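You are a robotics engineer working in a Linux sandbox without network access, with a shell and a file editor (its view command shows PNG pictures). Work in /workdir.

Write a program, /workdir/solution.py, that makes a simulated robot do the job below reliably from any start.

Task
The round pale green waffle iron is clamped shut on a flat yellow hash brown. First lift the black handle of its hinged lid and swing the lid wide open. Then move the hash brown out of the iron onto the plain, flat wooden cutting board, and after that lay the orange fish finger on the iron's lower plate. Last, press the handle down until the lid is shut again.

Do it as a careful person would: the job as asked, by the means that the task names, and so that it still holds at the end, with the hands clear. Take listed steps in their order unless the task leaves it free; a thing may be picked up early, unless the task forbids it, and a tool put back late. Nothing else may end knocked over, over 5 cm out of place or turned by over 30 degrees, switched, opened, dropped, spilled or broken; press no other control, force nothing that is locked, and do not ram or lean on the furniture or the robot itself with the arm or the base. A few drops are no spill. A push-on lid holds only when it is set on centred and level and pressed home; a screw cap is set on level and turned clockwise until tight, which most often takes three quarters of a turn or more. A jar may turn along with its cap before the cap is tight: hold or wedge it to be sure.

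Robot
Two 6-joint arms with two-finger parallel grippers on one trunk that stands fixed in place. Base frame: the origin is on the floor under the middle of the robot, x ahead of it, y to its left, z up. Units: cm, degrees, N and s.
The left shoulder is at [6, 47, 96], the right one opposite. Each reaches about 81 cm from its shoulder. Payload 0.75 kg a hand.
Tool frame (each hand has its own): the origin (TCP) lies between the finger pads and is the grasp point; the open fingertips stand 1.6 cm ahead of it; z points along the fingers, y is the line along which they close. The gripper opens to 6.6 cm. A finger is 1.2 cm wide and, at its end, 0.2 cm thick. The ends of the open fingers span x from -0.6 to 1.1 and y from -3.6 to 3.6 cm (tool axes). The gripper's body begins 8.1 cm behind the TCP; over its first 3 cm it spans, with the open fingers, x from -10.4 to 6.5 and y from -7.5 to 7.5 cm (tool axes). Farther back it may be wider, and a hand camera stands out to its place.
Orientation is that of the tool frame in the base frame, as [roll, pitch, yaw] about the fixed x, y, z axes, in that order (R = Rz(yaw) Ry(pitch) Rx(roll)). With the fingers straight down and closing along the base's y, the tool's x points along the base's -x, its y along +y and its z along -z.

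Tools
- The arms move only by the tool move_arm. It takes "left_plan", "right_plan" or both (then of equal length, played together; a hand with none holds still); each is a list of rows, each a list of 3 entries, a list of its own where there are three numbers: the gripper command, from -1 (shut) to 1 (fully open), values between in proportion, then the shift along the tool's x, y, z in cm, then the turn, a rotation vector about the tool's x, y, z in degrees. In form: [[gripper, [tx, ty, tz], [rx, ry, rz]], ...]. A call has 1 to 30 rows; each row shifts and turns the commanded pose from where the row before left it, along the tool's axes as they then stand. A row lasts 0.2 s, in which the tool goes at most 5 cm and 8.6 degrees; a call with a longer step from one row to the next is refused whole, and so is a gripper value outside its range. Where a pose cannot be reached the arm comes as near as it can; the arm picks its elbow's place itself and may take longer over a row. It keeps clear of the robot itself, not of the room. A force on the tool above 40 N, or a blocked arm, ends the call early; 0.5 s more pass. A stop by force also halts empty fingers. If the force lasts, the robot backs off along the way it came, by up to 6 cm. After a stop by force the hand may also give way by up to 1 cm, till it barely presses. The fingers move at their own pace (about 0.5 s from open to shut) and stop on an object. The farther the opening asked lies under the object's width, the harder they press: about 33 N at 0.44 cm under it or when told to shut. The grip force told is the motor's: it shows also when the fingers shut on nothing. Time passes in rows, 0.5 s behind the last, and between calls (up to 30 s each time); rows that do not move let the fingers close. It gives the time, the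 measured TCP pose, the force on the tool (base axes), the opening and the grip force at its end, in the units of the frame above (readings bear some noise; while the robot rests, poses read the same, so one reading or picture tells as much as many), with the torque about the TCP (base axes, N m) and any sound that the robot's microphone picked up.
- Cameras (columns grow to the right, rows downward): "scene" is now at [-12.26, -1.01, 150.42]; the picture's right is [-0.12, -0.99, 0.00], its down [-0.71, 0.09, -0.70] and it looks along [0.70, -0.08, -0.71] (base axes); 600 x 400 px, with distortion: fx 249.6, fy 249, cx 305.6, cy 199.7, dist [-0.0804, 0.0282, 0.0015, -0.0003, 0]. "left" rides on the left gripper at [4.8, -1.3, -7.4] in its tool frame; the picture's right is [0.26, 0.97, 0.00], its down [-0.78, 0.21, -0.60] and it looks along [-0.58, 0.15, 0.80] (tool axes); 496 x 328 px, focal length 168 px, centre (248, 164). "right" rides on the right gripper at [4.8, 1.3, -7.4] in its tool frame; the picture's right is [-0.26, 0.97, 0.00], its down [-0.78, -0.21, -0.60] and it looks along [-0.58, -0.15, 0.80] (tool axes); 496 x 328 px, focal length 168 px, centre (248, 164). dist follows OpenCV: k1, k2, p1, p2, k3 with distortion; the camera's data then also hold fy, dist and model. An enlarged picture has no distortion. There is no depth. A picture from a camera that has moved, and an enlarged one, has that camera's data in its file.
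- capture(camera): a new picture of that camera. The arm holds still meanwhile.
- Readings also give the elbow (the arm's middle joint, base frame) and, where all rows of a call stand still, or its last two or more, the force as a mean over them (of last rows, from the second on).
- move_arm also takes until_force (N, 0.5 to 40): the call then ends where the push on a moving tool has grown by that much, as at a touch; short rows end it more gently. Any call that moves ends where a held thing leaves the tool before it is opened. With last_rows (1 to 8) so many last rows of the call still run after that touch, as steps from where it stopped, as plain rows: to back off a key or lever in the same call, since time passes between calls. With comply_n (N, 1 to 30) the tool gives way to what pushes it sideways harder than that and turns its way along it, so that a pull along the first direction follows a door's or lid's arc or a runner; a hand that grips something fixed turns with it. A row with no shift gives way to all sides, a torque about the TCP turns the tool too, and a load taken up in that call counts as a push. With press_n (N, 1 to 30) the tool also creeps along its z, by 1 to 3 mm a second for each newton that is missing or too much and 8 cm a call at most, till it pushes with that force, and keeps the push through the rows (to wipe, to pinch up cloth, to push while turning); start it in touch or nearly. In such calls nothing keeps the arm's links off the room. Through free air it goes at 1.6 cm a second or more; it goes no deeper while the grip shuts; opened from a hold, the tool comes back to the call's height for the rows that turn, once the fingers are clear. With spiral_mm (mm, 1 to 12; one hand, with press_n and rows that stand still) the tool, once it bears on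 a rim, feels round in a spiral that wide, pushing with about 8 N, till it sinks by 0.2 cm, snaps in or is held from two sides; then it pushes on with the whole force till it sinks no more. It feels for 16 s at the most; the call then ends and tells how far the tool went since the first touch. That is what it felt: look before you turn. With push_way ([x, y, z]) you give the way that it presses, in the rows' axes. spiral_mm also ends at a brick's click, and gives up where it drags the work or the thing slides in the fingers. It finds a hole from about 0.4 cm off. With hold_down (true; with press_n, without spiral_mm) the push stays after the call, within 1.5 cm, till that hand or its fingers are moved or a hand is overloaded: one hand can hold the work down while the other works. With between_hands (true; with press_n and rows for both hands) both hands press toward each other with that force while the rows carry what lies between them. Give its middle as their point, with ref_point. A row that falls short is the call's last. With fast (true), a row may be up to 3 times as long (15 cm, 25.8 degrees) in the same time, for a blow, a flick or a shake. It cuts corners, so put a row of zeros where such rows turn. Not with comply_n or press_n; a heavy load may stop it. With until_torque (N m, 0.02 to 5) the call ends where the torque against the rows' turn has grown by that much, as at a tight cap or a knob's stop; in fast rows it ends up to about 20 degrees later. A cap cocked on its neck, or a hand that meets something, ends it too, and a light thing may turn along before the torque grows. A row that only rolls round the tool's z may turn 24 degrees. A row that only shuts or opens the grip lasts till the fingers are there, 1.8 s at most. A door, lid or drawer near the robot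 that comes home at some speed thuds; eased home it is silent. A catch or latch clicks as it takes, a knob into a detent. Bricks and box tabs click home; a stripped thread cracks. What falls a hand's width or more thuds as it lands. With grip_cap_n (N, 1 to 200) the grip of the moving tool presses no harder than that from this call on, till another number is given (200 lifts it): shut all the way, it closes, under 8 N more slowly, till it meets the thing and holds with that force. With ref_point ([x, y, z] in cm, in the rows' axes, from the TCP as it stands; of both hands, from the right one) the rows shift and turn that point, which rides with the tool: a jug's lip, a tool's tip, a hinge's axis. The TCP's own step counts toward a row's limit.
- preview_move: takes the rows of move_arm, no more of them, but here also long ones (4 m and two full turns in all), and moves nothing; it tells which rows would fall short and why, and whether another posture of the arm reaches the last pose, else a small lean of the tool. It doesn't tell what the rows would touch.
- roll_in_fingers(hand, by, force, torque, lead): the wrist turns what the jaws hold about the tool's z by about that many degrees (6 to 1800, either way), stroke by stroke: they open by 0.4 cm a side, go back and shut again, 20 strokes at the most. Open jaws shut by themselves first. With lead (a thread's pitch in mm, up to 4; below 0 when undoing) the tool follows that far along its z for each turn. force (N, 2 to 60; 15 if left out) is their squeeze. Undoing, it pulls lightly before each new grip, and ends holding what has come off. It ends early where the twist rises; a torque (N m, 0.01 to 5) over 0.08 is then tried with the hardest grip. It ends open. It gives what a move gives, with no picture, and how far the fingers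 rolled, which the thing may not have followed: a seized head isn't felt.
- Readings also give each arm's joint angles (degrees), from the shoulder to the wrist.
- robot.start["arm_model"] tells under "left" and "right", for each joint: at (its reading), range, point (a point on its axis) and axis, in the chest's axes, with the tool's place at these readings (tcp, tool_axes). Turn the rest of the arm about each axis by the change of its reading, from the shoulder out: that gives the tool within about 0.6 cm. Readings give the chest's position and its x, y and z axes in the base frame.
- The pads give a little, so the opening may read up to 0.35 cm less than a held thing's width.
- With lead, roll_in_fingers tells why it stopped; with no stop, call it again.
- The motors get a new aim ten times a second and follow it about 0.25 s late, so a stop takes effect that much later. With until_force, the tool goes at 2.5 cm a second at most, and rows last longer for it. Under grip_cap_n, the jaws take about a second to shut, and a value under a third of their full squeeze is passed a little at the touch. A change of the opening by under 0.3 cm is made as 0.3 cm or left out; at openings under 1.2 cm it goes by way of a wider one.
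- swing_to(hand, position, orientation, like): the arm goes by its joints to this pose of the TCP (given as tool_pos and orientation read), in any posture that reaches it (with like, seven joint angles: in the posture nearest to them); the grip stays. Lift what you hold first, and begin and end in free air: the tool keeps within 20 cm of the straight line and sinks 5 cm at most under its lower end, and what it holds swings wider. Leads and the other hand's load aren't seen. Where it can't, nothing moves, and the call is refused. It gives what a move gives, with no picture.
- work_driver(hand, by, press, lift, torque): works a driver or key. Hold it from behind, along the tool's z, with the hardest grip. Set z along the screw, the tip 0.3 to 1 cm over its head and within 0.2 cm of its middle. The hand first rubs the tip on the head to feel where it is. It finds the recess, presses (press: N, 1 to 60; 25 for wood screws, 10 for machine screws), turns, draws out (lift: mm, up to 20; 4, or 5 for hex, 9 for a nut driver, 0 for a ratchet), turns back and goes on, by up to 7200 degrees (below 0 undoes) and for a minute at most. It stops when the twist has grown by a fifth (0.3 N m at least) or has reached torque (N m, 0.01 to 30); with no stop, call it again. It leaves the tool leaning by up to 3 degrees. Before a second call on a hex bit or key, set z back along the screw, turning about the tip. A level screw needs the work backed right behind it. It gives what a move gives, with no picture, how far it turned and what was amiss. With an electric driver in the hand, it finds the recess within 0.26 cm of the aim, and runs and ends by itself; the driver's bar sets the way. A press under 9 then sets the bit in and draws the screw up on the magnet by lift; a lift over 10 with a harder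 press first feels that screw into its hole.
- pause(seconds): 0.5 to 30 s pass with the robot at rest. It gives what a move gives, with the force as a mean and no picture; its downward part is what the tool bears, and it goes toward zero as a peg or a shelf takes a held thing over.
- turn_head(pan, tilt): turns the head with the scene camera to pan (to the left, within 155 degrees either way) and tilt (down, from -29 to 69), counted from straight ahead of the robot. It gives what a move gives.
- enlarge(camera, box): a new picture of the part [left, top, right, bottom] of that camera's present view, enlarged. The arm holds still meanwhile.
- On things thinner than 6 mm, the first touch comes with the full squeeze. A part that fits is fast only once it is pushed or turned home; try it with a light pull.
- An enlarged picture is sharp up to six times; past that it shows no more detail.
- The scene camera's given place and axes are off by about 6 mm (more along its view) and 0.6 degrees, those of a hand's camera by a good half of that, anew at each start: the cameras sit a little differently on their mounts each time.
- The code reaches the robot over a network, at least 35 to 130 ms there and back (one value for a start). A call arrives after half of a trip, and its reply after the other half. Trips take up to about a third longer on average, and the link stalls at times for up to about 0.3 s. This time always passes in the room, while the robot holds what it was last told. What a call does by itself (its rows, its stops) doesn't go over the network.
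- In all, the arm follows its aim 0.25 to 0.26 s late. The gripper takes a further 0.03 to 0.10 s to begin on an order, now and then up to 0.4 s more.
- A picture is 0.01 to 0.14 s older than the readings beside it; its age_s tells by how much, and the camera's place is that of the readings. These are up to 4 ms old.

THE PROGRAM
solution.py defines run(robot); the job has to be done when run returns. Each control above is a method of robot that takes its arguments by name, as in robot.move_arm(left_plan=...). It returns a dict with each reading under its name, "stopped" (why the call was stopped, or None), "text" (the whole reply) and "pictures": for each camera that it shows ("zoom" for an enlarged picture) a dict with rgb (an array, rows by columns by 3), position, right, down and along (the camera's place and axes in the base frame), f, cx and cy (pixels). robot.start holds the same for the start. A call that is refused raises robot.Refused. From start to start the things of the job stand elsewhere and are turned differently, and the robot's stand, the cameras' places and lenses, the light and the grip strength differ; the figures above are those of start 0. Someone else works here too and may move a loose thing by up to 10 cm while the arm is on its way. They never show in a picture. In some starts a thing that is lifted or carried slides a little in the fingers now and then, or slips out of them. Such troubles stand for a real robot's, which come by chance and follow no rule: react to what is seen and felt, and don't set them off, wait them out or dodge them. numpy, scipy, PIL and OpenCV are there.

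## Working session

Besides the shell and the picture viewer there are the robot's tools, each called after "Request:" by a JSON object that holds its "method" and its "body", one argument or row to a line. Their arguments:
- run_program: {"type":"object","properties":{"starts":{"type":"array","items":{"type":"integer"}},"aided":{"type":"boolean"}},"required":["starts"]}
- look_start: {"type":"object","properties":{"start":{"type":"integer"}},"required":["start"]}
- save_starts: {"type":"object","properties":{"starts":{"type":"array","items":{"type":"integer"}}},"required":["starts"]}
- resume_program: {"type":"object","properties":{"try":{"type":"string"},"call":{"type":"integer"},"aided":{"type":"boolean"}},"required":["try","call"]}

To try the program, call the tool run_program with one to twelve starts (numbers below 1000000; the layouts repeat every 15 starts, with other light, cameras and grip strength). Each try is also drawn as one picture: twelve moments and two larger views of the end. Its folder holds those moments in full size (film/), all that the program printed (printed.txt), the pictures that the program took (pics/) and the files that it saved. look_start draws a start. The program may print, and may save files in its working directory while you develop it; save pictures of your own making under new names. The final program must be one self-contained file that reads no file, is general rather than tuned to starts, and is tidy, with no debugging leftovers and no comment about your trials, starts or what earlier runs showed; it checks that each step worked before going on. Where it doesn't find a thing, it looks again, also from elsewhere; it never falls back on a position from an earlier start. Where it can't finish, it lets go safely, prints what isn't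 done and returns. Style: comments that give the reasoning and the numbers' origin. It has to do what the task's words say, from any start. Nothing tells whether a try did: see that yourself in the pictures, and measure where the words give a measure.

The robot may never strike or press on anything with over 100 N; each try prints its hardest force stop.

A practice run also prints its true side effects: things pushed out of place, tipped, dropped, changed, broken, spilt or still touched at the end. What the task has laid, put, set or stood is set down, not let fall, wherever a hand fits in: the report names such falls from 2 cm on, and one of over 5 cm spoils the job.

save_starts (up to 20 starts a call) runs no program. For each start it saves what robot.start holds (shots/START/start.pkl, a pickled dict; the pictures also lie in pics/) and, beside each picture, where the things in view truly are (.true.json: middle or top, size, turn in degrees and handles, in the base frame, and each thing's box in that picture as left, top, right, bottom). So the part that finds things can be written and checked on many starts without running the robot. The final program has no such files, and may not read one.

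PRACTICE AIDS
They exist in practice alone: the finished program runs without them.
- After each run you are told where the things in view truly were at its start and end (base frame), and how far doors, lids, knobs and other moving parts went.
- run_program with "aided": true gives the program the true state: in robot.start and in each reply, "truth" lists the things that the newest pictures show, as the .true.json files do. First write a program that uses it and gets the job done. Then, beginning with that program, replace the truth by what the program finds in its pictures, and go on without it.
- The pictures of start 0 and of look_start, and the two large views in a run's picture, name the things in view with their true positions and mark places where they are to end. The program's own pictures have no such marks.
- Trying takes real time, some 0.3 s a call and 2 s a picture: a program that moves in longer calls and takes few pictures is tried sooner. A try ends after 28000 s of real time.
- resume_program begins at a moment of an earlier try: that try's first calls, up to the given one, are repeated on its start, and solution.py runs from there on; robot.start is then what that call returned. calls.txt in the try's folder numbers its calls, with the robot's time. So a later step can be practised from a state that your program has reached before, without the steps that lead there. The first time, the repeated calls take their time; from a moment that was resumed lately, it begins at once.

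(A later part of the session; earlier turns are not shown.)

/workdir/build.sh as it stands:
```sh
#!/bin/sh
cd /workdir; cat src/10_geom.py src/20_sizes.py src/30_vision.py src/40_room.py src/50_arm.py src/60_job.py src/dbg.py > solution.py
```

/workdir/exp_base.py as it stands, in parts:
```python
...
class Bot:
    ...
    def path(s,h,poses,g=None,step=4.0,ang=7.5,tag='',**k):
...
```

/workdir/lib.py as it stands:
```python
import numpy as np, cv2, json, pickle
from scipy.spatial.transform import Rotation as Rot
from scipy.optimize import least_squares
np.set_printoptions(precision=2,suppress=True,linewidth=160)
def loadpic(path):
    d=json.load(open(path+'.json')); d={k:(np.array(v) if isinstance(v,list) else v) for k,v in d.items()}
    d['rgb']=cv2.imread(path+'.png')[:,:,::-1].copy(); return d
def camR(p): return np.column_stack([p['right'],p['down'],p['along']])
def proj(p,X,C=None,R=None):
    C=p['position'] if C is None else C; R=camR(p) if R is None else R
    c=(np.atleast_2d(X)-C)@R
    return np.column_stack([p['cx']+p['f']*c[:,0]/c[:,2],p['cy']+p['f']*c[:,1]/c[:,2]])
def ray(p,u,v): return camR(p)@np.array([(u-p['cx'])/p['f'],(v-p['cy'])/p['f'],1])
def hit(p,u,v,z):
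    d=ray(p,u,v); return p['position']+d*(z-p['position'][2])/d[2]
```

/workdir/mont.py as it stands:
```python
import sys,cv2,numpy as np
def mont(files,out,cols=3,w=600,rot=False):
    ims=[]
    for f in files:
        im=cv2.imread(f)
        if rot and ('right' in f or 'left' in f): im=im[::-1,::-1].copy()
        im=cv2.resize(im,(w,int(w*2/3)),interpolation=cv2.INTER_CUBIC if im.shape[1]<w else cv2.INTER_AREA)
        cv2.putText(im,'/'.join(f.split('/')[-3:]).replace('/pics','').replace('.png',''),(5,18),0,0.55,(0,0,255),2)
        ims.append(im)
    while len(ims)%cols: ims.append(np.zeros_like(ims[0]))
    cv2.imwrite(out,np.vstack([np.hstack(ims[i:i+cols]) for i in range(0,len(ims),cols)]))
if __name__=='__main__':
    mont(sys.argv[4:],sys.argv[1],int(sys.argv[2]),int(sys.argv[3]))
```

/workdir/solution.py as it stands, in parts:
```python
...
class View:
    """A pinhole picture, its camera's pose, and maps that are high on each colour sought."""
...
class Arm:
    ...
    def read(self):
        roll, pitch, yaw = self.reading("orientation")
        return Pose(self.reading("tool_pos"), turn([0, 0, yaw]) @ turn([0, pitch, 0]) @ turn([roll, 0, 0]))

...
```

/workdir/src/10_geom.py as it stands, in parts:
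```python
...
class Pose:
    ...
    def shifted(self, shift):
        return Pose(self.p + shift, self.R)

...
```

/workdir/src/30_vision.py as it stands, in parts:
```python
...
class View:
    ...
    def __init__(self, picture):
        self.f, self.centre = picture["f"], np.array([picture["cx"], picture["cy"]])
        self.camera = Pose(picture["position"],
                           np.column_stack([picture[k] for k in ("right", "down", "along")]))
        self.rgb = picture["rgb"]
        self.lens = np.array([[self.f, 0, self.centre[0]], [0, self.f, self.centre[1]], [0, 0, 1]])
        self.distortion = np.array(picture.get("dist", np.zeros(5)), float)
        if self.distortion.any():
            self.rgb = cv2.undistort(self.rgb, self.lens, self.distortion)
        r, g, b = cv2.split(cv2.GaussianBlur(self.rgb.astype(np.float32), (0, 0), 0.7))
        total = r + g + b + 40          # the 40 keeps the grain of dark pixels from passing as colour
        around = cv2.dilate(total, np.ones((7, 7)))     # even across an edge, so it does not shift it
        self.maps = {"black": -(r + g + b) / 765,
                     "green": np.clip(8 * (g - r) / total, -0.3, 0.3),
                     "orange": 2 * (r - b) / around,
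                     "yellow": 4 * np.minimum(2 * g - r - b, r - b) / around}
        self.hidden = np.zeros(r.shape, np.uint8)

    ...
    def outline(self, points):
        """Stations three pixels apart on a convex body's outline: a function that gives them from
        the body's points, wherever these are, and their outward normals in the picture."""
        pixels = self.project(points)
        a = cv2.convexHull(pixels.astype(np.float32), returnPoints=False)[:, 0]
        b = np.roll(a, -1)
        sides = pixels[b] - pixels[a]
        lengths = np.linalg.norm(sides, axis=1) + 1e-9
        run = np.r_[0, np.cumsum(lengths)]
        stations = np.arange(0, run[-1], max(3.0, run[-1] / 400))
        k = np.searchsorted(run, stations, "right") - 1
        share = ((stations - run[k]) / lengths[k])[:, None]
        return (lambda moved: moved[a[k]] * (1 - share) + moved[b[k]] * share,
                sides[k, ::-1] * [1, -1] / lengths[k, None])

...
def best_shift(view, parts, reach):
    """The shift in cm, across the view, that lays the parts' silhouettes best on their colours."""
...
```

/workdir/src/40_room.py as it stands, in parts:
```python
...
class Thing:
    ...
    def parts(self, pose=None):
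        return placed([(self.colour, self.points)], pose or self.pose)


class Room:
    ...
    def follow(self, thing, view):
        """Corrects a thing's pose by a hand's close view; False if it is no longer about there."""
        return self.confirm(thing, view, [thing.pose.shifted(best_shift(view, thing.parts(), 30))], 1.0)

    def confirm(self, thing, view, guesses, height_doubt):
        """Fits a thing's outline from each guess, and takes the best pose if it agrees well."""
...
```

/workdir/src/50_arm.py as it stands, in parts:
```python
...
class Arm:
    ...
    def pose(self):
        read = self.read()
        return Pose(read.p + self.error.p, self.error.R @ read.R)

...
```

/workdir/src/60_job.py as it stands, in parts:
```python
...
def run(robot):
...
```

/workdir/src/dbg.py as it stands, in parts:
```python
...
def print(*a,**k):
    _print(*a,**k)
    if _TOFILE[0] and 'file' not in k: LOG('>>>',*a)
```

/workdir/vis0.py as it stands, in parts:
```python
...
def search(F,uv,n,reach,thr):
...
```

```bash
cd /workdir; cat > lg.sh <<'E'
#!/bin/sh
# lg.sh run_dir from_pattern to_pattern keep(h f iron lid)
K="$4"; F=""
for k in h f iron; do case " $K " in *" $k "*) ;; *) F="$F s/ $k \[[^]]*\] [-0-9.]* t[0-9]*//;";; esac; done
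case " $K " in *" lid "*) ;; *) F="$F /dbg/!s/ lid [-0-9.]*//;";; esac
sed -n "/$2/,/${3:-ZZZZ}/p" runs/$1/log.txt | sed -e 's/  */ /g' -e 's/\[ /[/g' -e 's/ \]/]/g' -e 's/(the readings are.*//' -e "$F" | cut -c1-230
E
./lg.sh 015_start12 'plan hash' 'plan fish' h | grep -v "cutting board\|dbg.* iron" | head -60;  ./lg.sh 015_start9 'plan fish' 'Done' f | grep "dbg\|>>>" | head -24
```

```text
 plan hash brown left score 0.86 heading -32 -> -32 lean 30 pad [-0.7 -0.56 1.15] width 5.59
73.5 l p[30.01 47.09 115.52] c-r[-0.21 -0.12 0.37] F4 w6.59/0.1 q 91 0 110 h [47.3, 2.0, 96.6] -90.0 t0 
77.6 l p[39.66 6.64 109.29] c-r[0.17 -0.15 0.59] F21 w6.59/0.1 q 70 -11 69 h [47.3, 2.0, 96.6] -90.0 t0 
 dbg10 sight left [0.09 0.04 -0.1 0.37 0.59 -0.58] 0.82
 dbg11 hash brown [46.27 2.37 97.53] -5.9 a0.69
>>> Trying again: the hash brown is not where it was
79.9 l p[36.92 8.44 115.99] c-r[-0.39 0.6 1.94] F10 w6.59/0.0 q 61 -12 81 h [47.3, 2.0, 96.6] -90.0 t0 
83.4 l p[30.13 46.75 115.96] c-r[-0.17 0.36 -0.34] F8 w6.59/0.0 q 90 1 110 h [47.3, 2.0, 96.6] -90.0 t0 
 dbg14 hash brown [47.88 1.58 95.45] -0.2 a0.79
 plan hash brown left score 0.86 heading -32 -> -32 lean 30 pad [-0.7 -0.56 1.15] width 5.59
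89.7 l p[30.04 46.9 115.8] c-r[-0.08 0.21 -0.18] F3 w6.59/0.1 q 90 1 110 h [47.3, 2.0, 96.6] -90.0 t0 
93.7 l p[40.23 7.28 109.07] c-r[0.2 -0.29 0.35] F20 w6.59/0.1 q 71 -12 69 h [47.3, 2.0, 96.6] -90.0 t0 
 dbg15 sight left [-0.02 0.07 0.03 -0.25 0.12 0.05] 0.84
 dbg16 hash brown [46.19 2.58 97.72] -0.8 a0.77
95.1 l p[41.98 5.07 105.54] c-r[0.23 -0.17 0.37] F17 w6.59/0.1 q 70 -11 64 h [47.3, 2.0, 96.6] -90.0 t0 
 dbg17 sight left [-0. -0.08 -0.01 0.55 -0.17 -0.] 0.82
 dbg18 hash brown [46.88 1.99 96.71] -0.3 a0.77
97.2 l p[45.21 2.14 101.09] c-r[0.36 -0.32 0.55] F23 w6.59/0.0 q 63 -11 60 h [47.3, 2.0, 96.6] -90.0 t0 
98.0 l p[45.44 1.84 101.15] c-r[0.16 -0.07 0.58] F25 w6.59/0.1 q 62 -11 61 h [47.3, 2.0, 96.6] -90.0 t0 
98.9 l p[45.36 1.86 101.12] c-r[-0.22 0.47 2.21] F24 w6.59/0.0 q 62 -10 61 h [47.3, 2.0, 96.6] -90.0 t0 
99.7 l p[45.29 1.99 101.22] c-r[-0.25 0.47 2.19] F26 w6.59/0.0 q 62 -10 61 h [47.3, 2.0, 96.6] -90.0 t0 
101.6 l p[45.96 1.9 99.03] c-r[0.04 -0.06 -0.13] F10 w6.59/0.0 q 65 -11 57 h [47.3, 2.0, 96.6] -90.0 t0 
106.8 l p[46.1 2.05 98.81] c-r[-0.1 -0.21 0.09] F5 w0.0/25.5 q 65 -11 56 h [46.8, 0.9, 96.6] -82.0 t0 
108.8 l p[46.11 2.03 98.82] c-r[-0.11 -0.19 0.08] F5 w6.59/0.1 q 65 -11 56 h [46.8, 1.0, 96.6] -82.0 t0 
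>>> Trying again: the fingers did not close on the hash brown
110.8 l p[42.86 3.83 105.49] c-r[-0.39 0.44 1.95] F23 w6.59/0.1 q 66 -11 64 h [46.8, 1.0, 96.6] -82.0 t0 
114.3 l p[29.97 46.62 115.71] c-r[-0.36 0.46 0.59] F11 w6.59/0.1 q 91 1 109 h [46.8, 1.0, 96.6] -82.0 t0 
 dbg21 hash brown [47.43 0.56 95.44] 7.9 a0.82
 plan hash brown left score 0.95 heading -82 -> -32 lean 35 pad [0. 0. 1.15] width 5.40
119.9 l p[29.89 46.77 115.89] c-r[-0.28 0.31 0.41] F4 w6.59/0.0 q 91 1 110 h [46.8, 1.0, 96.6] -82.0 t0 
124.0 l p[44.08 10.2 108.63] c-r[0.14 -0.48 0.46] F21 w6.59/0.1 q 70 26 71 h [46.8, 1.0, 96.6] -82.0 t0 
 dbg22 sight left [0.26 0.19 0.01 -0.71 -0.08 -1.1] 0.91
 dbg23 hash brown [46.76 2.16 96.86] 6.5 a0.90
125.5 l p[44.94 6.67 104.35] c-r[0.21 -0.36 0.56] F21 w6.59/0.1 q 69 26 65 h [46.8, 1.0, 96.6] -82.0 t0 
 dbg24 sight left [0.03 0.02 -0.06 -0. 0.47 0.12] 0.83
 dbg25 hash brown [46.92 2.1 96.82] 7.9 a0.94
127.4 l p[46.79 3.51 101.12] c-r[0.23 -0.48 0.63] F24 w6.59/0.0 q 63 25 63 h [46.8, 1.0, 96.6] -82.0 t0 
128.2 l p[46.87 3.2 101.31] c-r[0.11 -0.38 0.57] F24 w6.59/0.1 q 62 25 62 h [46.8, 1.0, 96.6] -82.0 t0 
129.2 l p[46.8 3.18 101.26] c-r[-0.3 0.05 2.08] F21 w6.59/0.1 q 62 24 62 h [46.8, 1.0, 96.6] -82.0 t0 
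131.0 l p[46.94 2.53 98.92] c-r[-0.25 -0.26 -0.1] F10 w6.59/0.0 q 64 26 59 h [46.8, 1.0, 96.6] -82.0 t0 
136.8 l p[46.87 2.39 98.67] c-r[-0.18 -0.12 0.15] F6 w0.05/0.0 q 64 26 59 h [48.1, -0.6, 96.6] -87.0 t0 
138.9 l p[46.93 2.45 98.66] c-r[-0.24 -0.18 0.16] F8 w6.59/0.1 q 64 26 59 h [48.1, -0.6, 96.6] -86.0 t0 
>>> Trying again: the fingers did not close on the hash brown
140.9 l p[46.35 6.53 104.6] c-r[-0.26 0.32 2.24] F12 w6.59/0.1 q 64 25 67 h [48.1, -0.6, 96.6] -86.0 t0 
144.7 l p[30.08 46.79 115.6] c-r[-0.29 0.18 0.78] F10 w6.59/0.0 q 91 1 110 h [48.1, -0.6, 96.6] -86.0 t0 
 dbg28 hash brown [48.7 -1.04 95.43] 3.7 a0.70
 plan hash brown left score 0.08 heading -86 -> -32 lean 40 pad [0. 0. 1.15] width 5.40
149.6 l p[30.04 46.86 115.76] c-r[-0.25 0.11 0.62] F5 w6.59/0.1 q 91 1 110 h [48.1, -0.6, 96.6] -86.0 t0 
153.7 l p[45.46 8.7 108.03] c-r[-0.2 -0.32 0.53] F23 w6.59/0.1 q 68 31 69 h [48.1, -0.6, 96.6] -86.0 t0 
 dbg29 sight left [-0.05 -0.06 0.06 -0.02 -0.57 -0.11] 0.83
 dbg30 hash brown [48.63 -0.51 95.83] 3.2 a0.96
155.2 l p[47.13 4.54 103.06] c-r[-0.15 -0.36 0.67] F23 w6.59/0.0 q 64 33 64 h [48.1, -0.6, 96.6] -86.0 t0 
 dbg31 sight left [-0.07 0.05 -0.1 -0.47 -0.04 0.1] 0.81
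 dbg32 hash brown [48.64 -0.67 95.64] 3.0 a0.97
157.1 l p[48.41 0.75 99.8] c-r[-0.06 -0.27 0.74] F29 w6.59/0.1 q 54 31 64 h [48.1, -0.6, 96.6] -86.0 t0 
157.9 l p[48.4 0.43 100.06] c-r[-0.08 -0.18 0.7] F30 w6.59/0.1 q 52 32 65 h [48.1, -0.6, 96.6] -86.0 t0 
158.7 l p[48.7 0.86 99.71] c-r[-0.1 0.24 2.68] F32 w6.59/0.1 q 53 31 64 h [48.1, -0.6, 96.6] -86.0 t0 
159.6 l p[48.66 0.77 100.02] c-r[-0.22 0.15 2.69] F16 w6.59/0.0 q 53 31 64 h [48.1, -0.6, 96.6] -86.0 t0 
161.4 l p[48.34 -0.2 97.36] c-r[-0.02 -0.3 0.58] F27 w6.59/0.0 q 54 32 62 h [48.1, -0.6, 96.6] -86.0 t0 
163.5 l p[48.47 -0.38 97.38] c-r[-0.15 -0.12 0.56] F16 w5.21/4.9 q 54 32 61 h [47.9, -0.7, 96.7] -86.0 t1 
 dbg20 sight right [0.13 0.43 -1.62 1.77 -1.8 0.64] 0.65
 dbg21 fish finger [45.6 -18.06 89.89] 50.2 a0.95
 dbg22 sight right [-0.29 0.34 0.15 -0.51 -0.52 -2.06] 0.65
 dbg23 fish finger [45.71 -17.7 89.41] 47.5 a0.69
>>> Trying again: the fish finger is not where it was
 dbg24 iron [51.71 -2.97 90.38] -0.2 lid 95.3 a0.92 n1
 dbg25 fish finger [44.76 -18.46 90.39] 49.8 a1.00
 dbg26 sight right [0.01 0.06 -0.27 0.84 0.04 1.17] 0.67
 dbg27 fish finger [45.77 -17.67 89.46] 48.0 a0.83
 dbg28 sight right [0.3 0.1 0.25 -0.81 0.02 -1.08] 0.49
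 dbg29 fish finger [46.1 -17.16 88.68] 48.9 a0.67
>>> Trying again: the fish finger is not where it was
 dbg30 iron [51.71 -2.97 90.38] -0.2 lid 95.3 a0.92 n1
 dbg31 fish finger [44.76 -18.46 90.39] 49.8 a1.00
 dbg32 sight right [0.03 0.08 -0.11 0.01 -0.16 -0.15] 0.68
 dbg33 fish finger [45.63 -17.68 89.64] 49.2 a1.00
 dbg34 sight right [-0.2 0.11 0.41 -1.05 -0.12 -1.89] 0.61
 dbg35 fish finger [45.19 -17.71 89.92] 47.9 a0.94
 dbg36 sight right [-0.42 -0.81 0.61 -0.75 2.31 2.08] 0.79
 dbg37 iron [51.71 -2.97 90.38] -0.2 lid 95.3 a0.92 n1
 dbg38 fish finger [52.11 -3.09 95.17] 44.0 a1.00
 dbg39 iron [51.72 -2.97 90.38] -0.2 lid 95.3 a0.92 n1
 dbg40 sight right [0.55 -1.04 0.75 2.41 -1.26 2.18] 0.89
 dbg41 sight right [0.16 0.31 -0.02 -0.6 0.17 0.3] 0.81
```

```bash
cd /workdir && ls runs/015_start12/pics | grep "left.png" | tr '\n' ' '; python3 - <<'E'
import sys; sys.path.insert(0,'/workdir')
exec(open('solution.py').read())
from lib import loadpic
import glob
rows=[]
fs=sorted(glob.glob('runs/015_start12/pics/*left.png'))
for d,f in ((18,fs[5]),(25,fs[7])):
    v=View(loadpic(f[:-4])); im=cv2.imread(f'runs/015_start12/dbg{d}.png')
    ms=[im,v.rgb[:,:,::-1]]+[cv2.cvtColor(np.clip(v.maps[k]*400,0,255).astype(np.uint8),cv2.COLOR_GRAY2BGR) for k in ('yellow','orange')]
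    rows.append(np.hstack([cv2.resize(m[30:150,170:330],None,fx=3,fy=3,interpolation=cv2.INTER_CUBIC) for m in ms]))
cv2.imwrite('tmp/m.png',np.vstack(rows))
E
```

```text
000_left.png 006_left.png 008_left.png 057_left.png 070_left.png 073_left.png 094_left.png 096_left.png 116_left.png 118_left.png 128_left.png 175_left.png 177_left.png 
```

View /workdir/tmp/m.png

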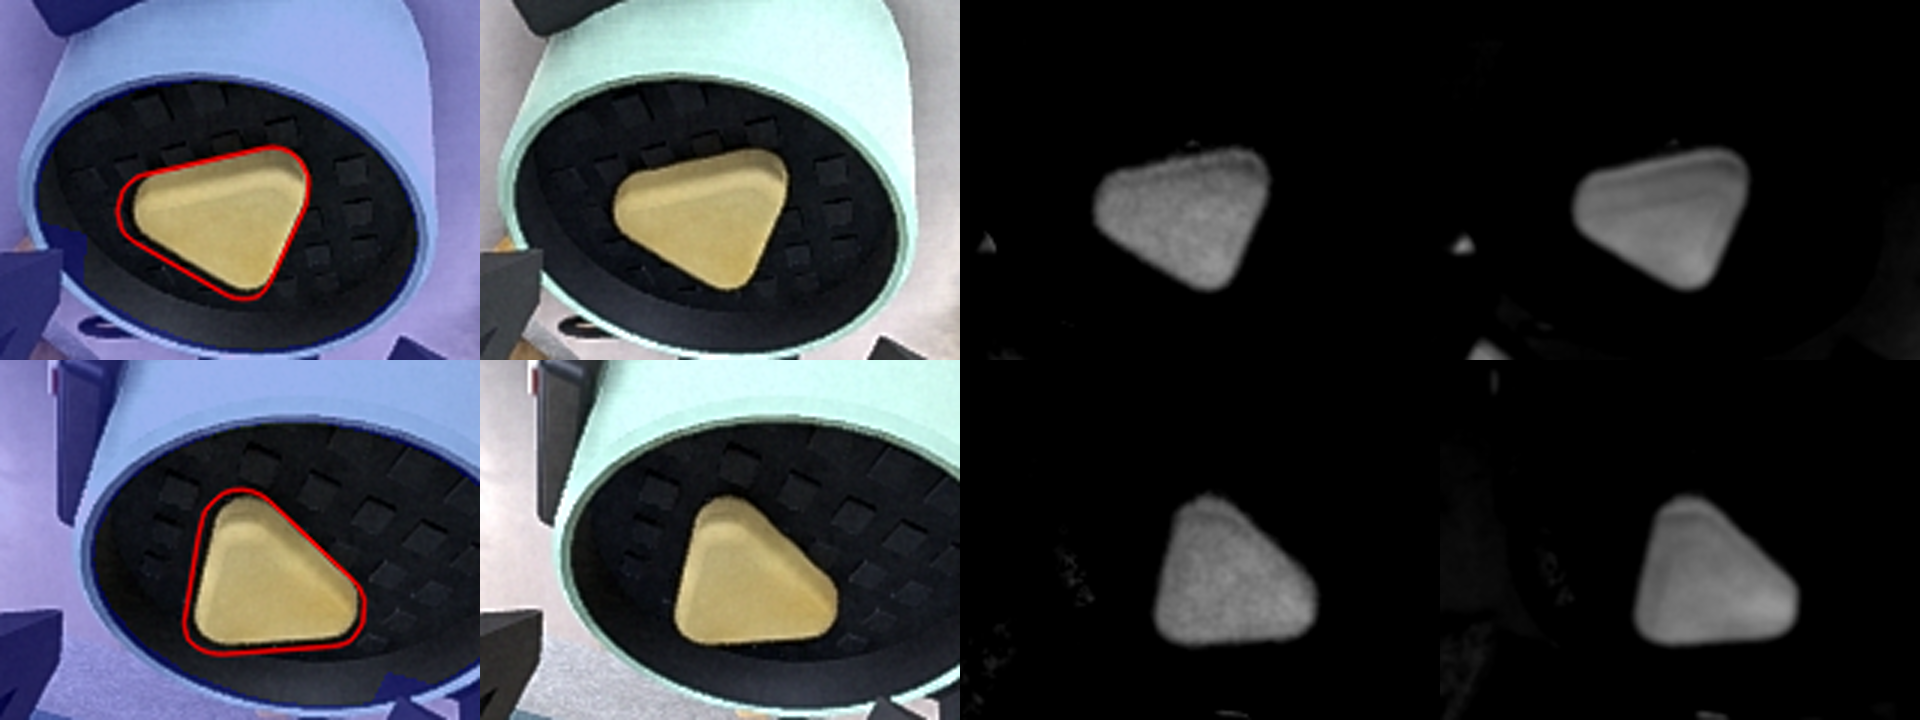

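```bash
cd /workdir && python3 mont.py tmp/m.png 3 620 runs/015_start9/dbg{20,22,23,28,29,36}.png
```

```text
(no output)
```

View /workdir/tmp/m.png

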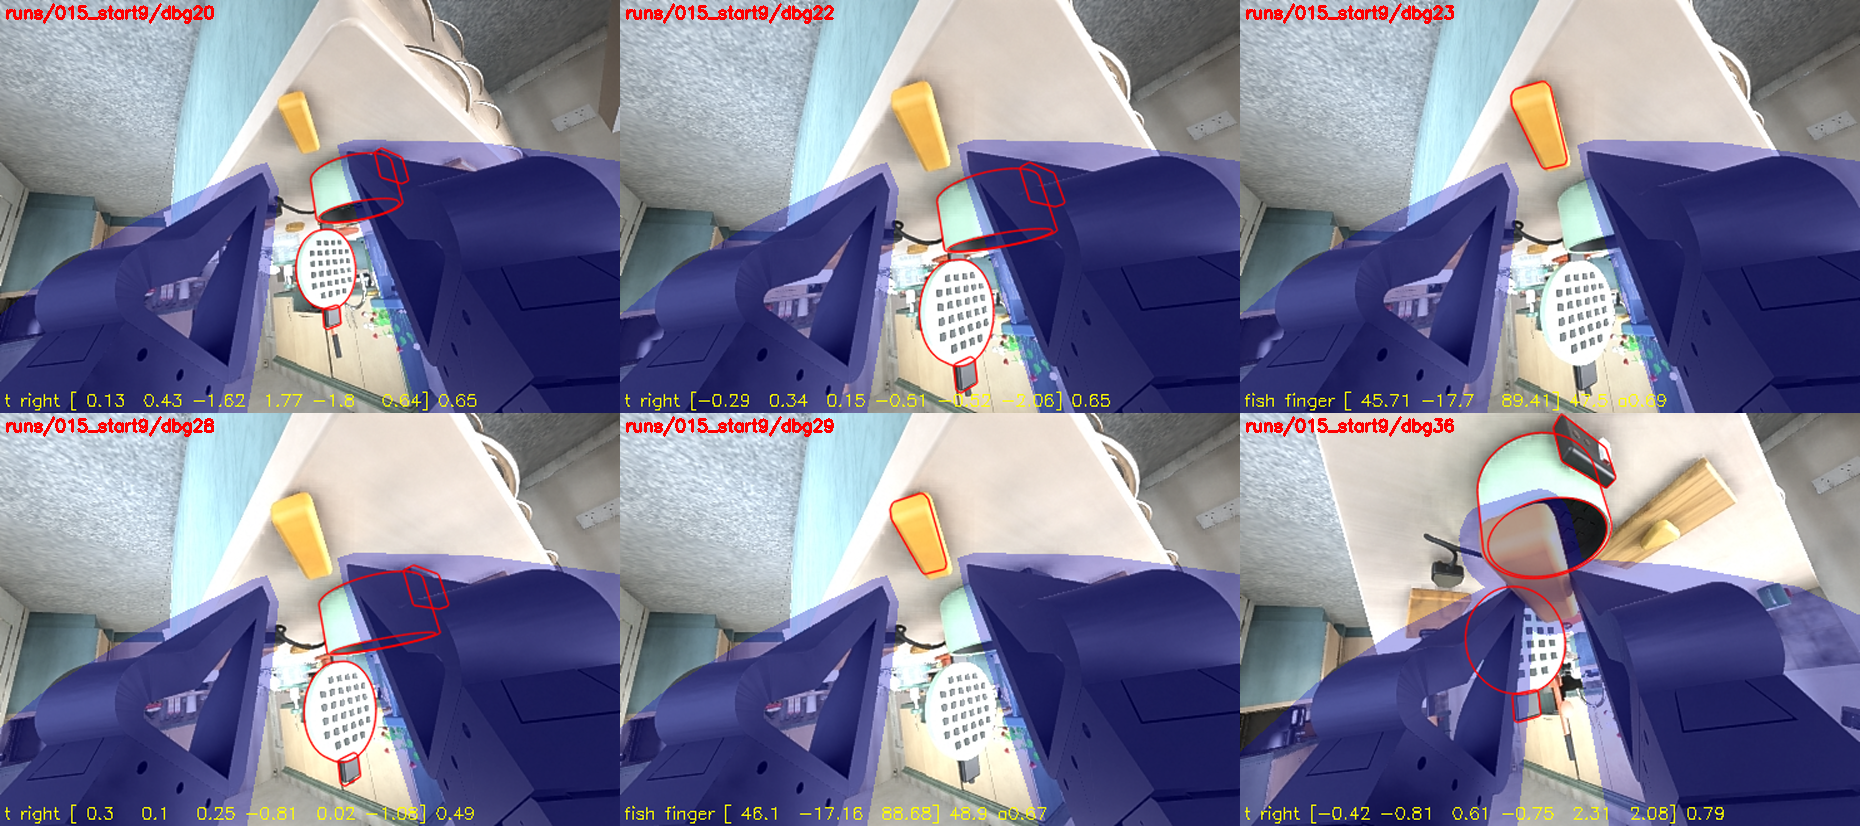

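```bash
cd /workdir && python3 - <<'E'
p='src/30_vision.py'; s=open(p).read()
s=s.replace('''        around = cv2.dilate(total, np.ones((7, 7)))     # even across an edge, so it does not shift it
''','')
s=s.replace('"orange": 2 * (r - b) / around','"orange": (r - b) / 255').replace('"yellow": 4 * np.minimum(2 * g - r - b, r - b) / around','"yellow": np.minimum(2 * g - r - b, r - b) / 127')
s=s.replace("stations = np.arange(0, run[-1], max(3.0, run[-1] / 400))","stations = np.linspace(0, run[-1], int(np.clip(run[-1] / 3, 1, 400)), endpoint=False)")
open(p,'w').write(s)
p='src/40_room.py'; s=open(p).read()
s=s.replace('''        return self.confirm(thing, view, [thing.pose.shifted(best_shift(view, thing.parts(), 30))], 1.0)''','''        return self.confirm(thing, view, [thing.pose.shifted(best_shift(view, thing.parts(), 30))], 1.0)''')
open(p,'w').write(s)
E
./build.sh
cat > summ.py <<'E'
import sys,re,glob,numpy as np
for d in sys.argv[1:]:
  for r in sorted(glob.glob(f'runs/{d}_start*')):
    L=open(r+'/log.txt').read().split('\n'); out=[]; z0=None; F=0
    for l in L:
        m=re.search(r' F(\d+) ',l)
        if m: F=max(F,int(m[1]))
        if 'dbg' in l:
            a=l.split()[-1] if 'sight' in l else re.search(r' a([\d.]+)',l)[1]; a=a.replace('0.','.').replace('1.00','1')
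            if 'sight' in l: out.append('s'+a)
            else:
                z=float(re.search(r'\[([^]]*)\]',l)[1].split()[2])
                if ' iron ' in l: z0=z; out.append('I'+a)
                else: out.append(l.split()[1][0].upper()+a+(f'({z-z0:.1f})' if out and out[-1][0]=='s' else ''))
        if 'plan' in l and 'score' in l: w=l.split(); out.append(f"|{w[3][0]}{w[5]},h{w[7]},l{w[11]}|")
        if '>>>' in l: out.append('<'+l[4:].replace('Trying again: ','')[:70]+'>')
    print(r[5:],f'Fmax{F}',' '.join(out))
E
```

```text
(no output)
```

Request:
{"method": "run_program", "body": {
  "starts": [9,12,13,16,20,25],
  "aided": true
}}

```text
start 9: the program ran to its end; ended at 178 s after 122 calls; force stops 0; side effects: none; picture: runs/016_start9/film.png
truly, at the start (base frame, cm): waffle iron lid middle [51.8, -3.0, 99.5], turned to -0.0 degrees (shut 0.0, open 100.0); small wooden board top [49.0, 18.0, 92.2], turned 0.0 degrees; fish finger middle [45.2, -18.5, 91.8], turned 50.0 degrees; small wooden board middle [49.0, 18.0, 91.6], turned 0.0 degrees; juice glass middle [68.0, 54.0, 95.3], turned -90.0 degrees
truly, at the end (base frame, cm): waffle iron lid middle [51.8, -3.0, 99.5], turned to -0.0 degrees (shut 0.0, open 100.0); hash brown middle [49.2, 18.0, 93.0], turned -92.0 degrees; small wooden board top [49.0, 18.0, 92.2], turned 0.0 degrees; fish finger middle [52.2, -3.2, 96.6], turned 44.0 degrees; small wooden board middle [49.0, 18.0, 91.6], turned 0.0 degrees; juice glass middle [68.0, 54.0, 95.3], turned -90.0 degrees
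truly, parts that move: waffle iron lid turns from 0 (shut) to 100 (open) degrees: -0 at the start, -0 to 96 on the way, -0 at the end; waffle iron switch turns from -11 (shut) to 11 (open) degrees: -11 at the start, -11 to -11 on the way, -11 at the end; baking unit top drawer slides from 0 (shut) to 370 (open) mm: 0 at the start, 0 to 0 on the way, 0 at the end
Done.

start 12: the program ran to its end; ended at 178 s after 118 calls; force stops 0; side effects: none; picture: runs/016_start12/film.png
truly, at the start (base frame, cm): waffle iron lid middle [46.8, 2.0, 99.5], turned to -0.0 degrees (shut 0.0, open 100.0); small wooden board top [44.0, 23.0, 92.2], turned 0.0 degrees; fish finger middle [52.1, -13.3, 91.8], turned 115.0 degrees; small wooden board middle [44.0, 23.0, 91.6], turned 0.0 degrees; juice glass middle [63.0, 59.0, 95.3], turned -90.0 degrees
truly, at the end (base frame, cm): waffle iron lid middle [46.8, 2.0, 99.5], turned to -0.0 degrees (shut 0.0, open 100.0); hash brown middle [44.1, 22.8, 93.0], turned -91.0 degrees; small wooden board top [44.0, 23.0, 92.2], turned 0.0 degrees; fish finger middle [47.0, 2.3, 96.6], turned 51.0 degrees; waffle iron top [47.0, 2.0, 95.8], turned -90.0 degrees; small wooden board middle [44.0, 23.0, 91.6], turned 0.0 degrees; juice glass middle [63.0, 59.0, 95.3], turned -90.0 degrees
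truly, parts that move: waffle iron lid turns from 0 (shut) to 100 (open) degrees: -0 at the start, -0 to 98.2 on the way, -0 at the end; waffle iron switch turns from -11 (shut) to 11 (open) degrees: -11 at the start, -11 to -11 on the way, -11 at the end; baking unit top drawer slides from 0 (shut) to 370 (open) mm: 0 at the start, 0 to 0 on the way, 0 at the end; vacuum canister pump slides from 0 (shut) to 26 (open) mm: -0 at the start, -0 to -0 on the way, -0 at the end
Done.

start 13: the program ran to its end; ended at 162 s after 109 calls; force stops 0; side effects: none; picture: runs/016_start13/film.png
truly, at the start (base frame, cm): waffle iron lid middle [46.8, 2.0, 99.5], turned to -0.0 degrees (shut 0.0, open 100.0); small wooden board top [44.0, 23.0, 92.2], turned 0.0 degrees; fish finger middle [49.9, -12.7, 91.8], turned -23.0 degrees; small wooden board middle [44.0, 23.0, 91.6], turned 0.0 degrees; juice glass middle [63.0, 59.0, 95.3], turned -90.0 degrees
truly, at the end (base frame, cm): waffle iron lid middle [46.4, 1.5, 99.5], turned to -0.0 degrees (shut 0.0, open 100.0); hash brown middle [44.3, 23.1, 93.0], turned -90.0 degrees; small wooden board top [44.0, 23.0, 92.2], turned 0.0 degrees; fish finger middle [46.6, 1.6, 96.6], turned 52.0 degrees; waffle iron top [46.6, 1.5, 95.8], turned -88.0 degrees; small wooden board middle [44.0, 23.0, 91.6], turned 0.0 degrees; juice glass middle [63.0, 59.0, 95.3], turned -90.0 degrees
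truly, parts that move: waffle iron lid turns from 0 (shut) to 100 (open) degrees: -0 at the start, -0 to 97.9 on the way, -0 at the end; waffle iron switch turns from -11 (shut) to 11 (open) degrees: -11 at the start, -11 to -11 on the way, -11 at the end; baking unit top drawer slides from 0 (shut) to 370 (open) mm: 0 at the start, 0 to 0 on the way, 0 at the end; vacuum canister pump slides from 0 (shut) to 26 (open) mm: -0 at the start, -0 to -0 on the way, -0 at the end
Done.

start 16: the program ran to its end; ended at 59 s after 44 calls; force stops 0; side effects: none; picture: runs/016_start16/film.png
truly, at the start (base frame, cm): waffle iron lid middle [46.8, 7.0, 99.5], turned to -0.0 degrees (shut 0.0, open 100.0); small wooden board top [44.0, 28.0, 92.2], turned 0.0 degrees; fish finger middle [33.1, -7.0, 91.8], turned -142.0 degrees; small wooden board middle [44.0, 28.0, 91.6], turned 0.0 degrees; juice glass middle [63.0, 64.0, 95.3], turned -90.0 degrees
truly, at the end (base frame, cm): waffle iron lid middle [46.8, 7.0, 99.5], turned to -0.0 degrees (shut 0.0, open 100.0); small wooden board top [44.0, 28.0, 92.2], turned 0.0 degrees; fish finger middle [33.1, -7.0, 91.8], turned -142.0 degrees; small wooden board middle [44.0, 28.0, 91.6], turned 0.0 degrees; juice glass middle [63.0, 64.0, 95.3], turned -90.0 degrees; waffle iron switch middle [38.5, 8.4, 93.6], turned to -11.0 degrees (shut -11.0, open 11.0)
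truly, parts that move: waffle iron lid turns from 0 (shut) to 100 (open) degrees: -0 at the start, -0 to -0 on the way, -0 at the end; waffle iron switch turns from -11 (shut) to 11 (open) degrees: -11 at the start, -11 to -11 on the way, -11 at the end; baking unit top drawer slides from 0 (shut) to 370 (open) mm: 0 at the start, 0 to 0 on the way, 0 at the end
Trying again: the iron is not where it was
Trying again: the iron is not where it was
Trying again: the iron is not where it was
Trying again: the iron is not where it was
Trying again: the iron is not where it was
Trying again: the iron is not where it was
Not done: open the lid; move the hash brown onto the board; lay the fish finger on the plate; shut the lid; leave the hash brown on the board (it failed at every try)

start 20: the program ran to its end; ended at 157 s after 110 calls; force stops 0; side effects: none; picture: runs/016_start20/film.png
truly, at the start (base frame, cm): waffle iron lid middle [46.8, 2.0, 99.5], turned to -0.0 degrees (shut 0.0, open 100.0); small wooden board top [44.0, 23.0, 92.2], turned 0.0 degrees; fish finger middle [34.8, -10.6, 91.8], turned 121.0 degrees; small wooden board middle [44.0, 23.0, 91.6], turned 0.0 degrees; juice glass middle [63.0, 59.0, 95.3], turned -90.0 degrees
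truly, at the end (base frame, cm): waffle iron lid middle [57.2, 2.1, 106.2], turned to 97.8 degrees (shut 0.0, open 100.0); hash brown middle [47.4, 2.1, 96.6], turned -90.0 degrees; small wooden board top [44.0, 23.0, 92.2], turned 0.0 degrees; fish finger middle [34.8, -10.6, 91.8], turned 121.0 degrees; waffle iron top [47.2, 2.0, 95.8], turned -90.0 degrees; small wooden board middle [44.0, 23.0, 91.6], turned 0.0 degrees; juice glass middle [63.0, 59.0, 95.3], turned -90.0 degrees
truly, parts that move: waffle iron lid turns from 0 (shut) to 100 (open) degrees: -0 at the start, -0 to 97.8 on the way, 97.8 at the end; waffle iron switch turns from -11 (shut) to 11 (open) degrees: -11 at the start, -11 to -11 on the way, -11 at the end; baking unit top drawer slides from 0 (shut) to 370 (open) mm: 0 at the start, 0 to 0 on the way, 0 at the end; vacuum canister pump slides from 0 (shut) to 26 (open) mm: -0 at the start, -0 to -0 on the way, -0 at the end; utensil unit top drawer slides from 0 (shut) to 370 (open) mm: 0 at the start, 0 to 0 on the way, 0 at the end
Trying again: the iron is not where it was
Trying again: the iron is not where it was
Trying again: the iron is not where it was
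Trying again: the iron is not where it was
Trying again: the iron is not where it was
Trying again: the iron is not where it was
Not done: move the hash brown onto the board; lay the fish finger on the plate; shut the lid; leave the hash brown on the board (it failed at every try)

start 25: the program ran to its end; ended at 164 s after 118 calls; force stops 0; side effects: none; picture: runs/016_start25/film.png
truly, at the start (base frame, cm): waffle iron lid middle [46.8, 7.0, 99.5], turned to -0.0 degrees (shut 0.0, open 100.0); small wooden board top [44.0, 28.0, 92.2], turned 0.0 degrees; fish finger middle [33.2, -5.0, 91.8], turned -41.0 degrees; small wooden board middle [44.0, 28.0, 91.6], turned 0.0 degrees; juice glass middle [63.0, 64.0, 95.3], turned -90.0 degrees
truly, at the end (base frame, cm): waffle iron lid middle [46.7, 7.0, 99.5], turned to -0.0 degrees (shut 0.0, open 100.0); hash brown middle [43.9, 27.3, 93.0], turned -29.0 degrees; small wooden board top [44.0, 28.0, 92.2], turned 0.0 degrees; fish finger middle [46.7, 7.0, 96.6], turned -46.0 degrees; waffle iron top [47.0, 7.0, 95.8], turned -90.0 degrees; small wooden board middle [44.0, 28.0, 91.6], turned 0.0 degrees; juice glass middle [63.0, 64.0, 95.3], turned -90.0 degrees
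truly, parts that move: waffle iron lid turns from 0 (shut) to 100 (open) degrees: -0 at the start, -0 to 98.4 on the way, -0 at the end; waffle iron switch turns from -11 (shut) to 11 (open) degrees: -11 at the start, -11 to -11 on the way, -11 at the end; baking unit top drawer slides from 0 (shut) to 370 (open) mm: 0 at the start, 0 to 0 on the way, 0 at the end; vacuum canister pump slides from 0 (shut) to 26 (open) mm: -0 at the start, -0 to -0 on the way, -0 at the end
Done.
```

```bash
cd /workdir; python3 summ.py 016 | cut -c1-420; grep dbg runs/016_start16/log.txt | head -4;  grep dbg runs/016_start20/log.txt | sed -n 9,14p; python3 mont.py tmp/m.png 3 620 runs/016_start16/dbg{01,02}.png runs/016_start16/pics/006_left.png runs/016_start20/dbg{07,10}.png $(ls runs/016_start20/pics/*left.png | sed -n 4p)
```

```text
016_start12 Fmax30 I.96 s.96 s.95 s.93 s.92 I.94 I.95 C1 H.84 |l0.87,h-32,l30| s.83 H1(5.2) s.84 H1(4.9) s1 I.94 C1 H.88 I.94 F1 |r-0.02,h115,l50| s.78 F1(-0.3) s.65 F.89(-1.0) s.83 I.94 F1 I.94 s.93 s.78 I.97 I.97 C1 H.88 <Done.>
016_start13 Fmax26 I.97 s.95 s.88 s.92 s.91 I.96 I.96 C1 H.87 |l0.87,h-32,l30| s.86 H1(5.4) s.87 H.98(5.2) s1 I.96 C1 H.87 I.96 F1 |r0.34,h-23,l35| s.93 F1(-0.2) s.00 F1(-0.1) s.87 I.97 F1 I.97 s.88 s.71 I.95 I.94 C1 H.83 <Done.>
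016_start16 Fmax16 I.94 s.96 <the iron is not where it was> I.95 s.95 <the iron is not where it was> I.95 s.97 <the iron is not where it was> I.95 s.96 <the iron is not where it was> I.96 s.96 <the iron is not where it was> I.95 s.94 <the iron is not where it was> I.95 <Not done: open the lid; move the hash brown onto the board; lay the fi>
016_start20 Fmax27 I.95 s.70 s.76 s.88 s.92 I.97 I.97 C.96 H.79 |l0.84,h-32,l30| s.54 <the iron is not where it was> I.97 C.98 H.80 |l0.85,h-32,l30| s.55 <the iron is not where it was> I.97 C.98 H.81 |l0.85,h-32,l30| s.54 <the iron is not where it was> I.97 C.98 H.79 |l0.84,h-32,l30| s.55 <the iron is not where it was> I.97 C.98 H.81 |l0.84,h-32,l30| s.53 <the iron is not where it was> I.97 C.97 H.72 |l0.85,h-32,l30|
016_start25 Fmax24 I.93 s.97 s.93 s.91 s.89 I.98 I.98 C.98 H.70 H.70 |l0.83,h-91,l40| s.90 H.95(5.0) s.80 H.77(4.9) s1 I.98 C.98 H.92 I.98 F1 |l1.25,h-41,l25| s.97 F1(-0.5) s.91 F1(-0.4) s.94 I.97 F1 I.98 s.96 s.81 I.95 I.96 C1 H.94 <Done.>
016_start9 Fmax32 I.97 s.92 s.89 s.97 s.90 I.92 I.92 C1 H.85 |l0.29,h-32,l45| s.93 H.90(5.1) s.84 H.95(5.0) s1 I.92 C1 H.89 I.92 F1 |r1.23,h50,l35| s.63 F1(-0.4) s.65 F1(-0.4) s.81 I.92 F1 I.92 s.90 s.78 I.97 I.97 C1 H.88 <Done.>
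  dbg01 iron [46.68  6.48 90.21] 0.1 lid 0.2 a0.94 n1
  dbg02 sight left [-0.23  0.05 -0.46 -1.98  6.31  6.49] 0.96
  dbg03 iron [46.68  6.48 90.22] 0.1 lid 0.2 a0.95 n1
  dbg04 sight left [-0.23  0.03 -0.49 -2.06  6.34  6.58] 0.95
  dbg09 hash brown [47.49  3.7  95.78] 0.3 a0.79
  dbg10 sight left [ 1.94  2.26 -0.17  3.3   0.49  2.46] 0.54
  dbg11 iron [47.28  3.69 90.98] 0.3 lid 97.2 a0.97 n1
  dbg12 cutting board [43.85 24.78 91.21] 0.2 a0.98
  dbg13 hash brown [47.49  3.7  95.78] 0.2 a0.80
  dbg14 sight left [ 1.93  2.33 -0.18  3.15  0.51  2.26] 0.55[ WARN:0@0.047] global loadsave.cpp:275 findDecoder imread_('runs/016_start16/pics/006_left.png'): can't open/read file: check file path/integrity
Traceback (most recent call last):
  File "/workdir/mont.py", line 13, in <module>
    mont(sys.argv[4:],sys.argv[1],int(sys.argv[2]),int(sys.argv[3]))
    ~~~~^^^^^^^^^^^^^^^^^^^^^^^^^^^^^^^^^^^^^^^^^^^^^^^^^^^^^^^^^^^^
  File "/workdir/mont.py", line 7, in mont
    im=cv2.resize(im,(w,int(w*2/3)),interpolation=cv2.INTER_CUBIC if im.shape[1]<w else cv2.INTER_AREA)
                                                                     ^^^^^^^^
AttributeError: 'NoneType' object has no attribute 'shape'
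```

View /workdir/tmp/m.png

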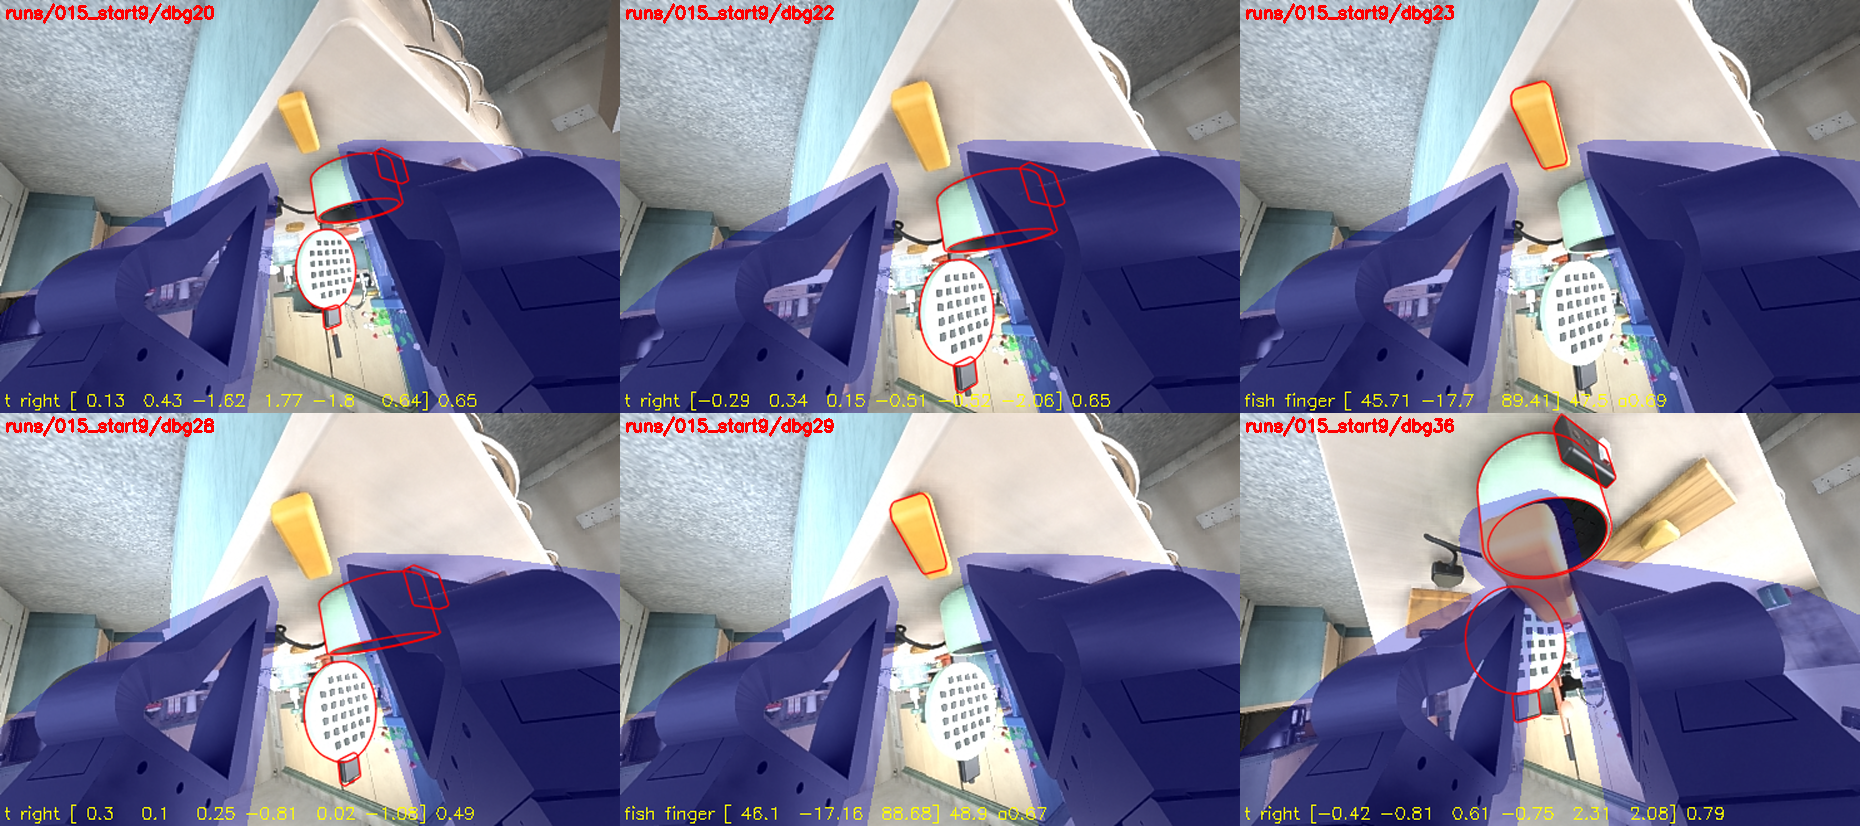

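```bash
cd /workdir && python3 mont.py tmp/m.png 3 560 runs/016_start16/dbg02.png runs/016_start16/pics/000_left.png runs/016_start20/dbg02.png runs/016_start20/dbg09.png runs/016_start20/dbg10.png runs/016_start25/dbg09.png; grep dbg runs/016_start20/log.txt | head -6
```

```text
  dbg01 iron [46.94  3.7  91.19] 0.3 lid -0.1 a0.95 n1
  dbg02 sight left [-0.92  0.32 -0.38  2.79  0.19 -4.36] 0.70
  dbg03 sight left [-0.39 -0.01  0.38 -2.82 -2.1  -0.84] 0.76
  dbg04 sight right [ 0.28  1.04  0.26  2.4   4.28 -2.55] 0.88
  dbg05 sight right [ 0.34 -0.32 -0.06 -0.32  0.   -0.94] 0.92
  dbg06 iron [47.29  3.69 90.96] 0.2 lid 97.3 a0.97 n1
```

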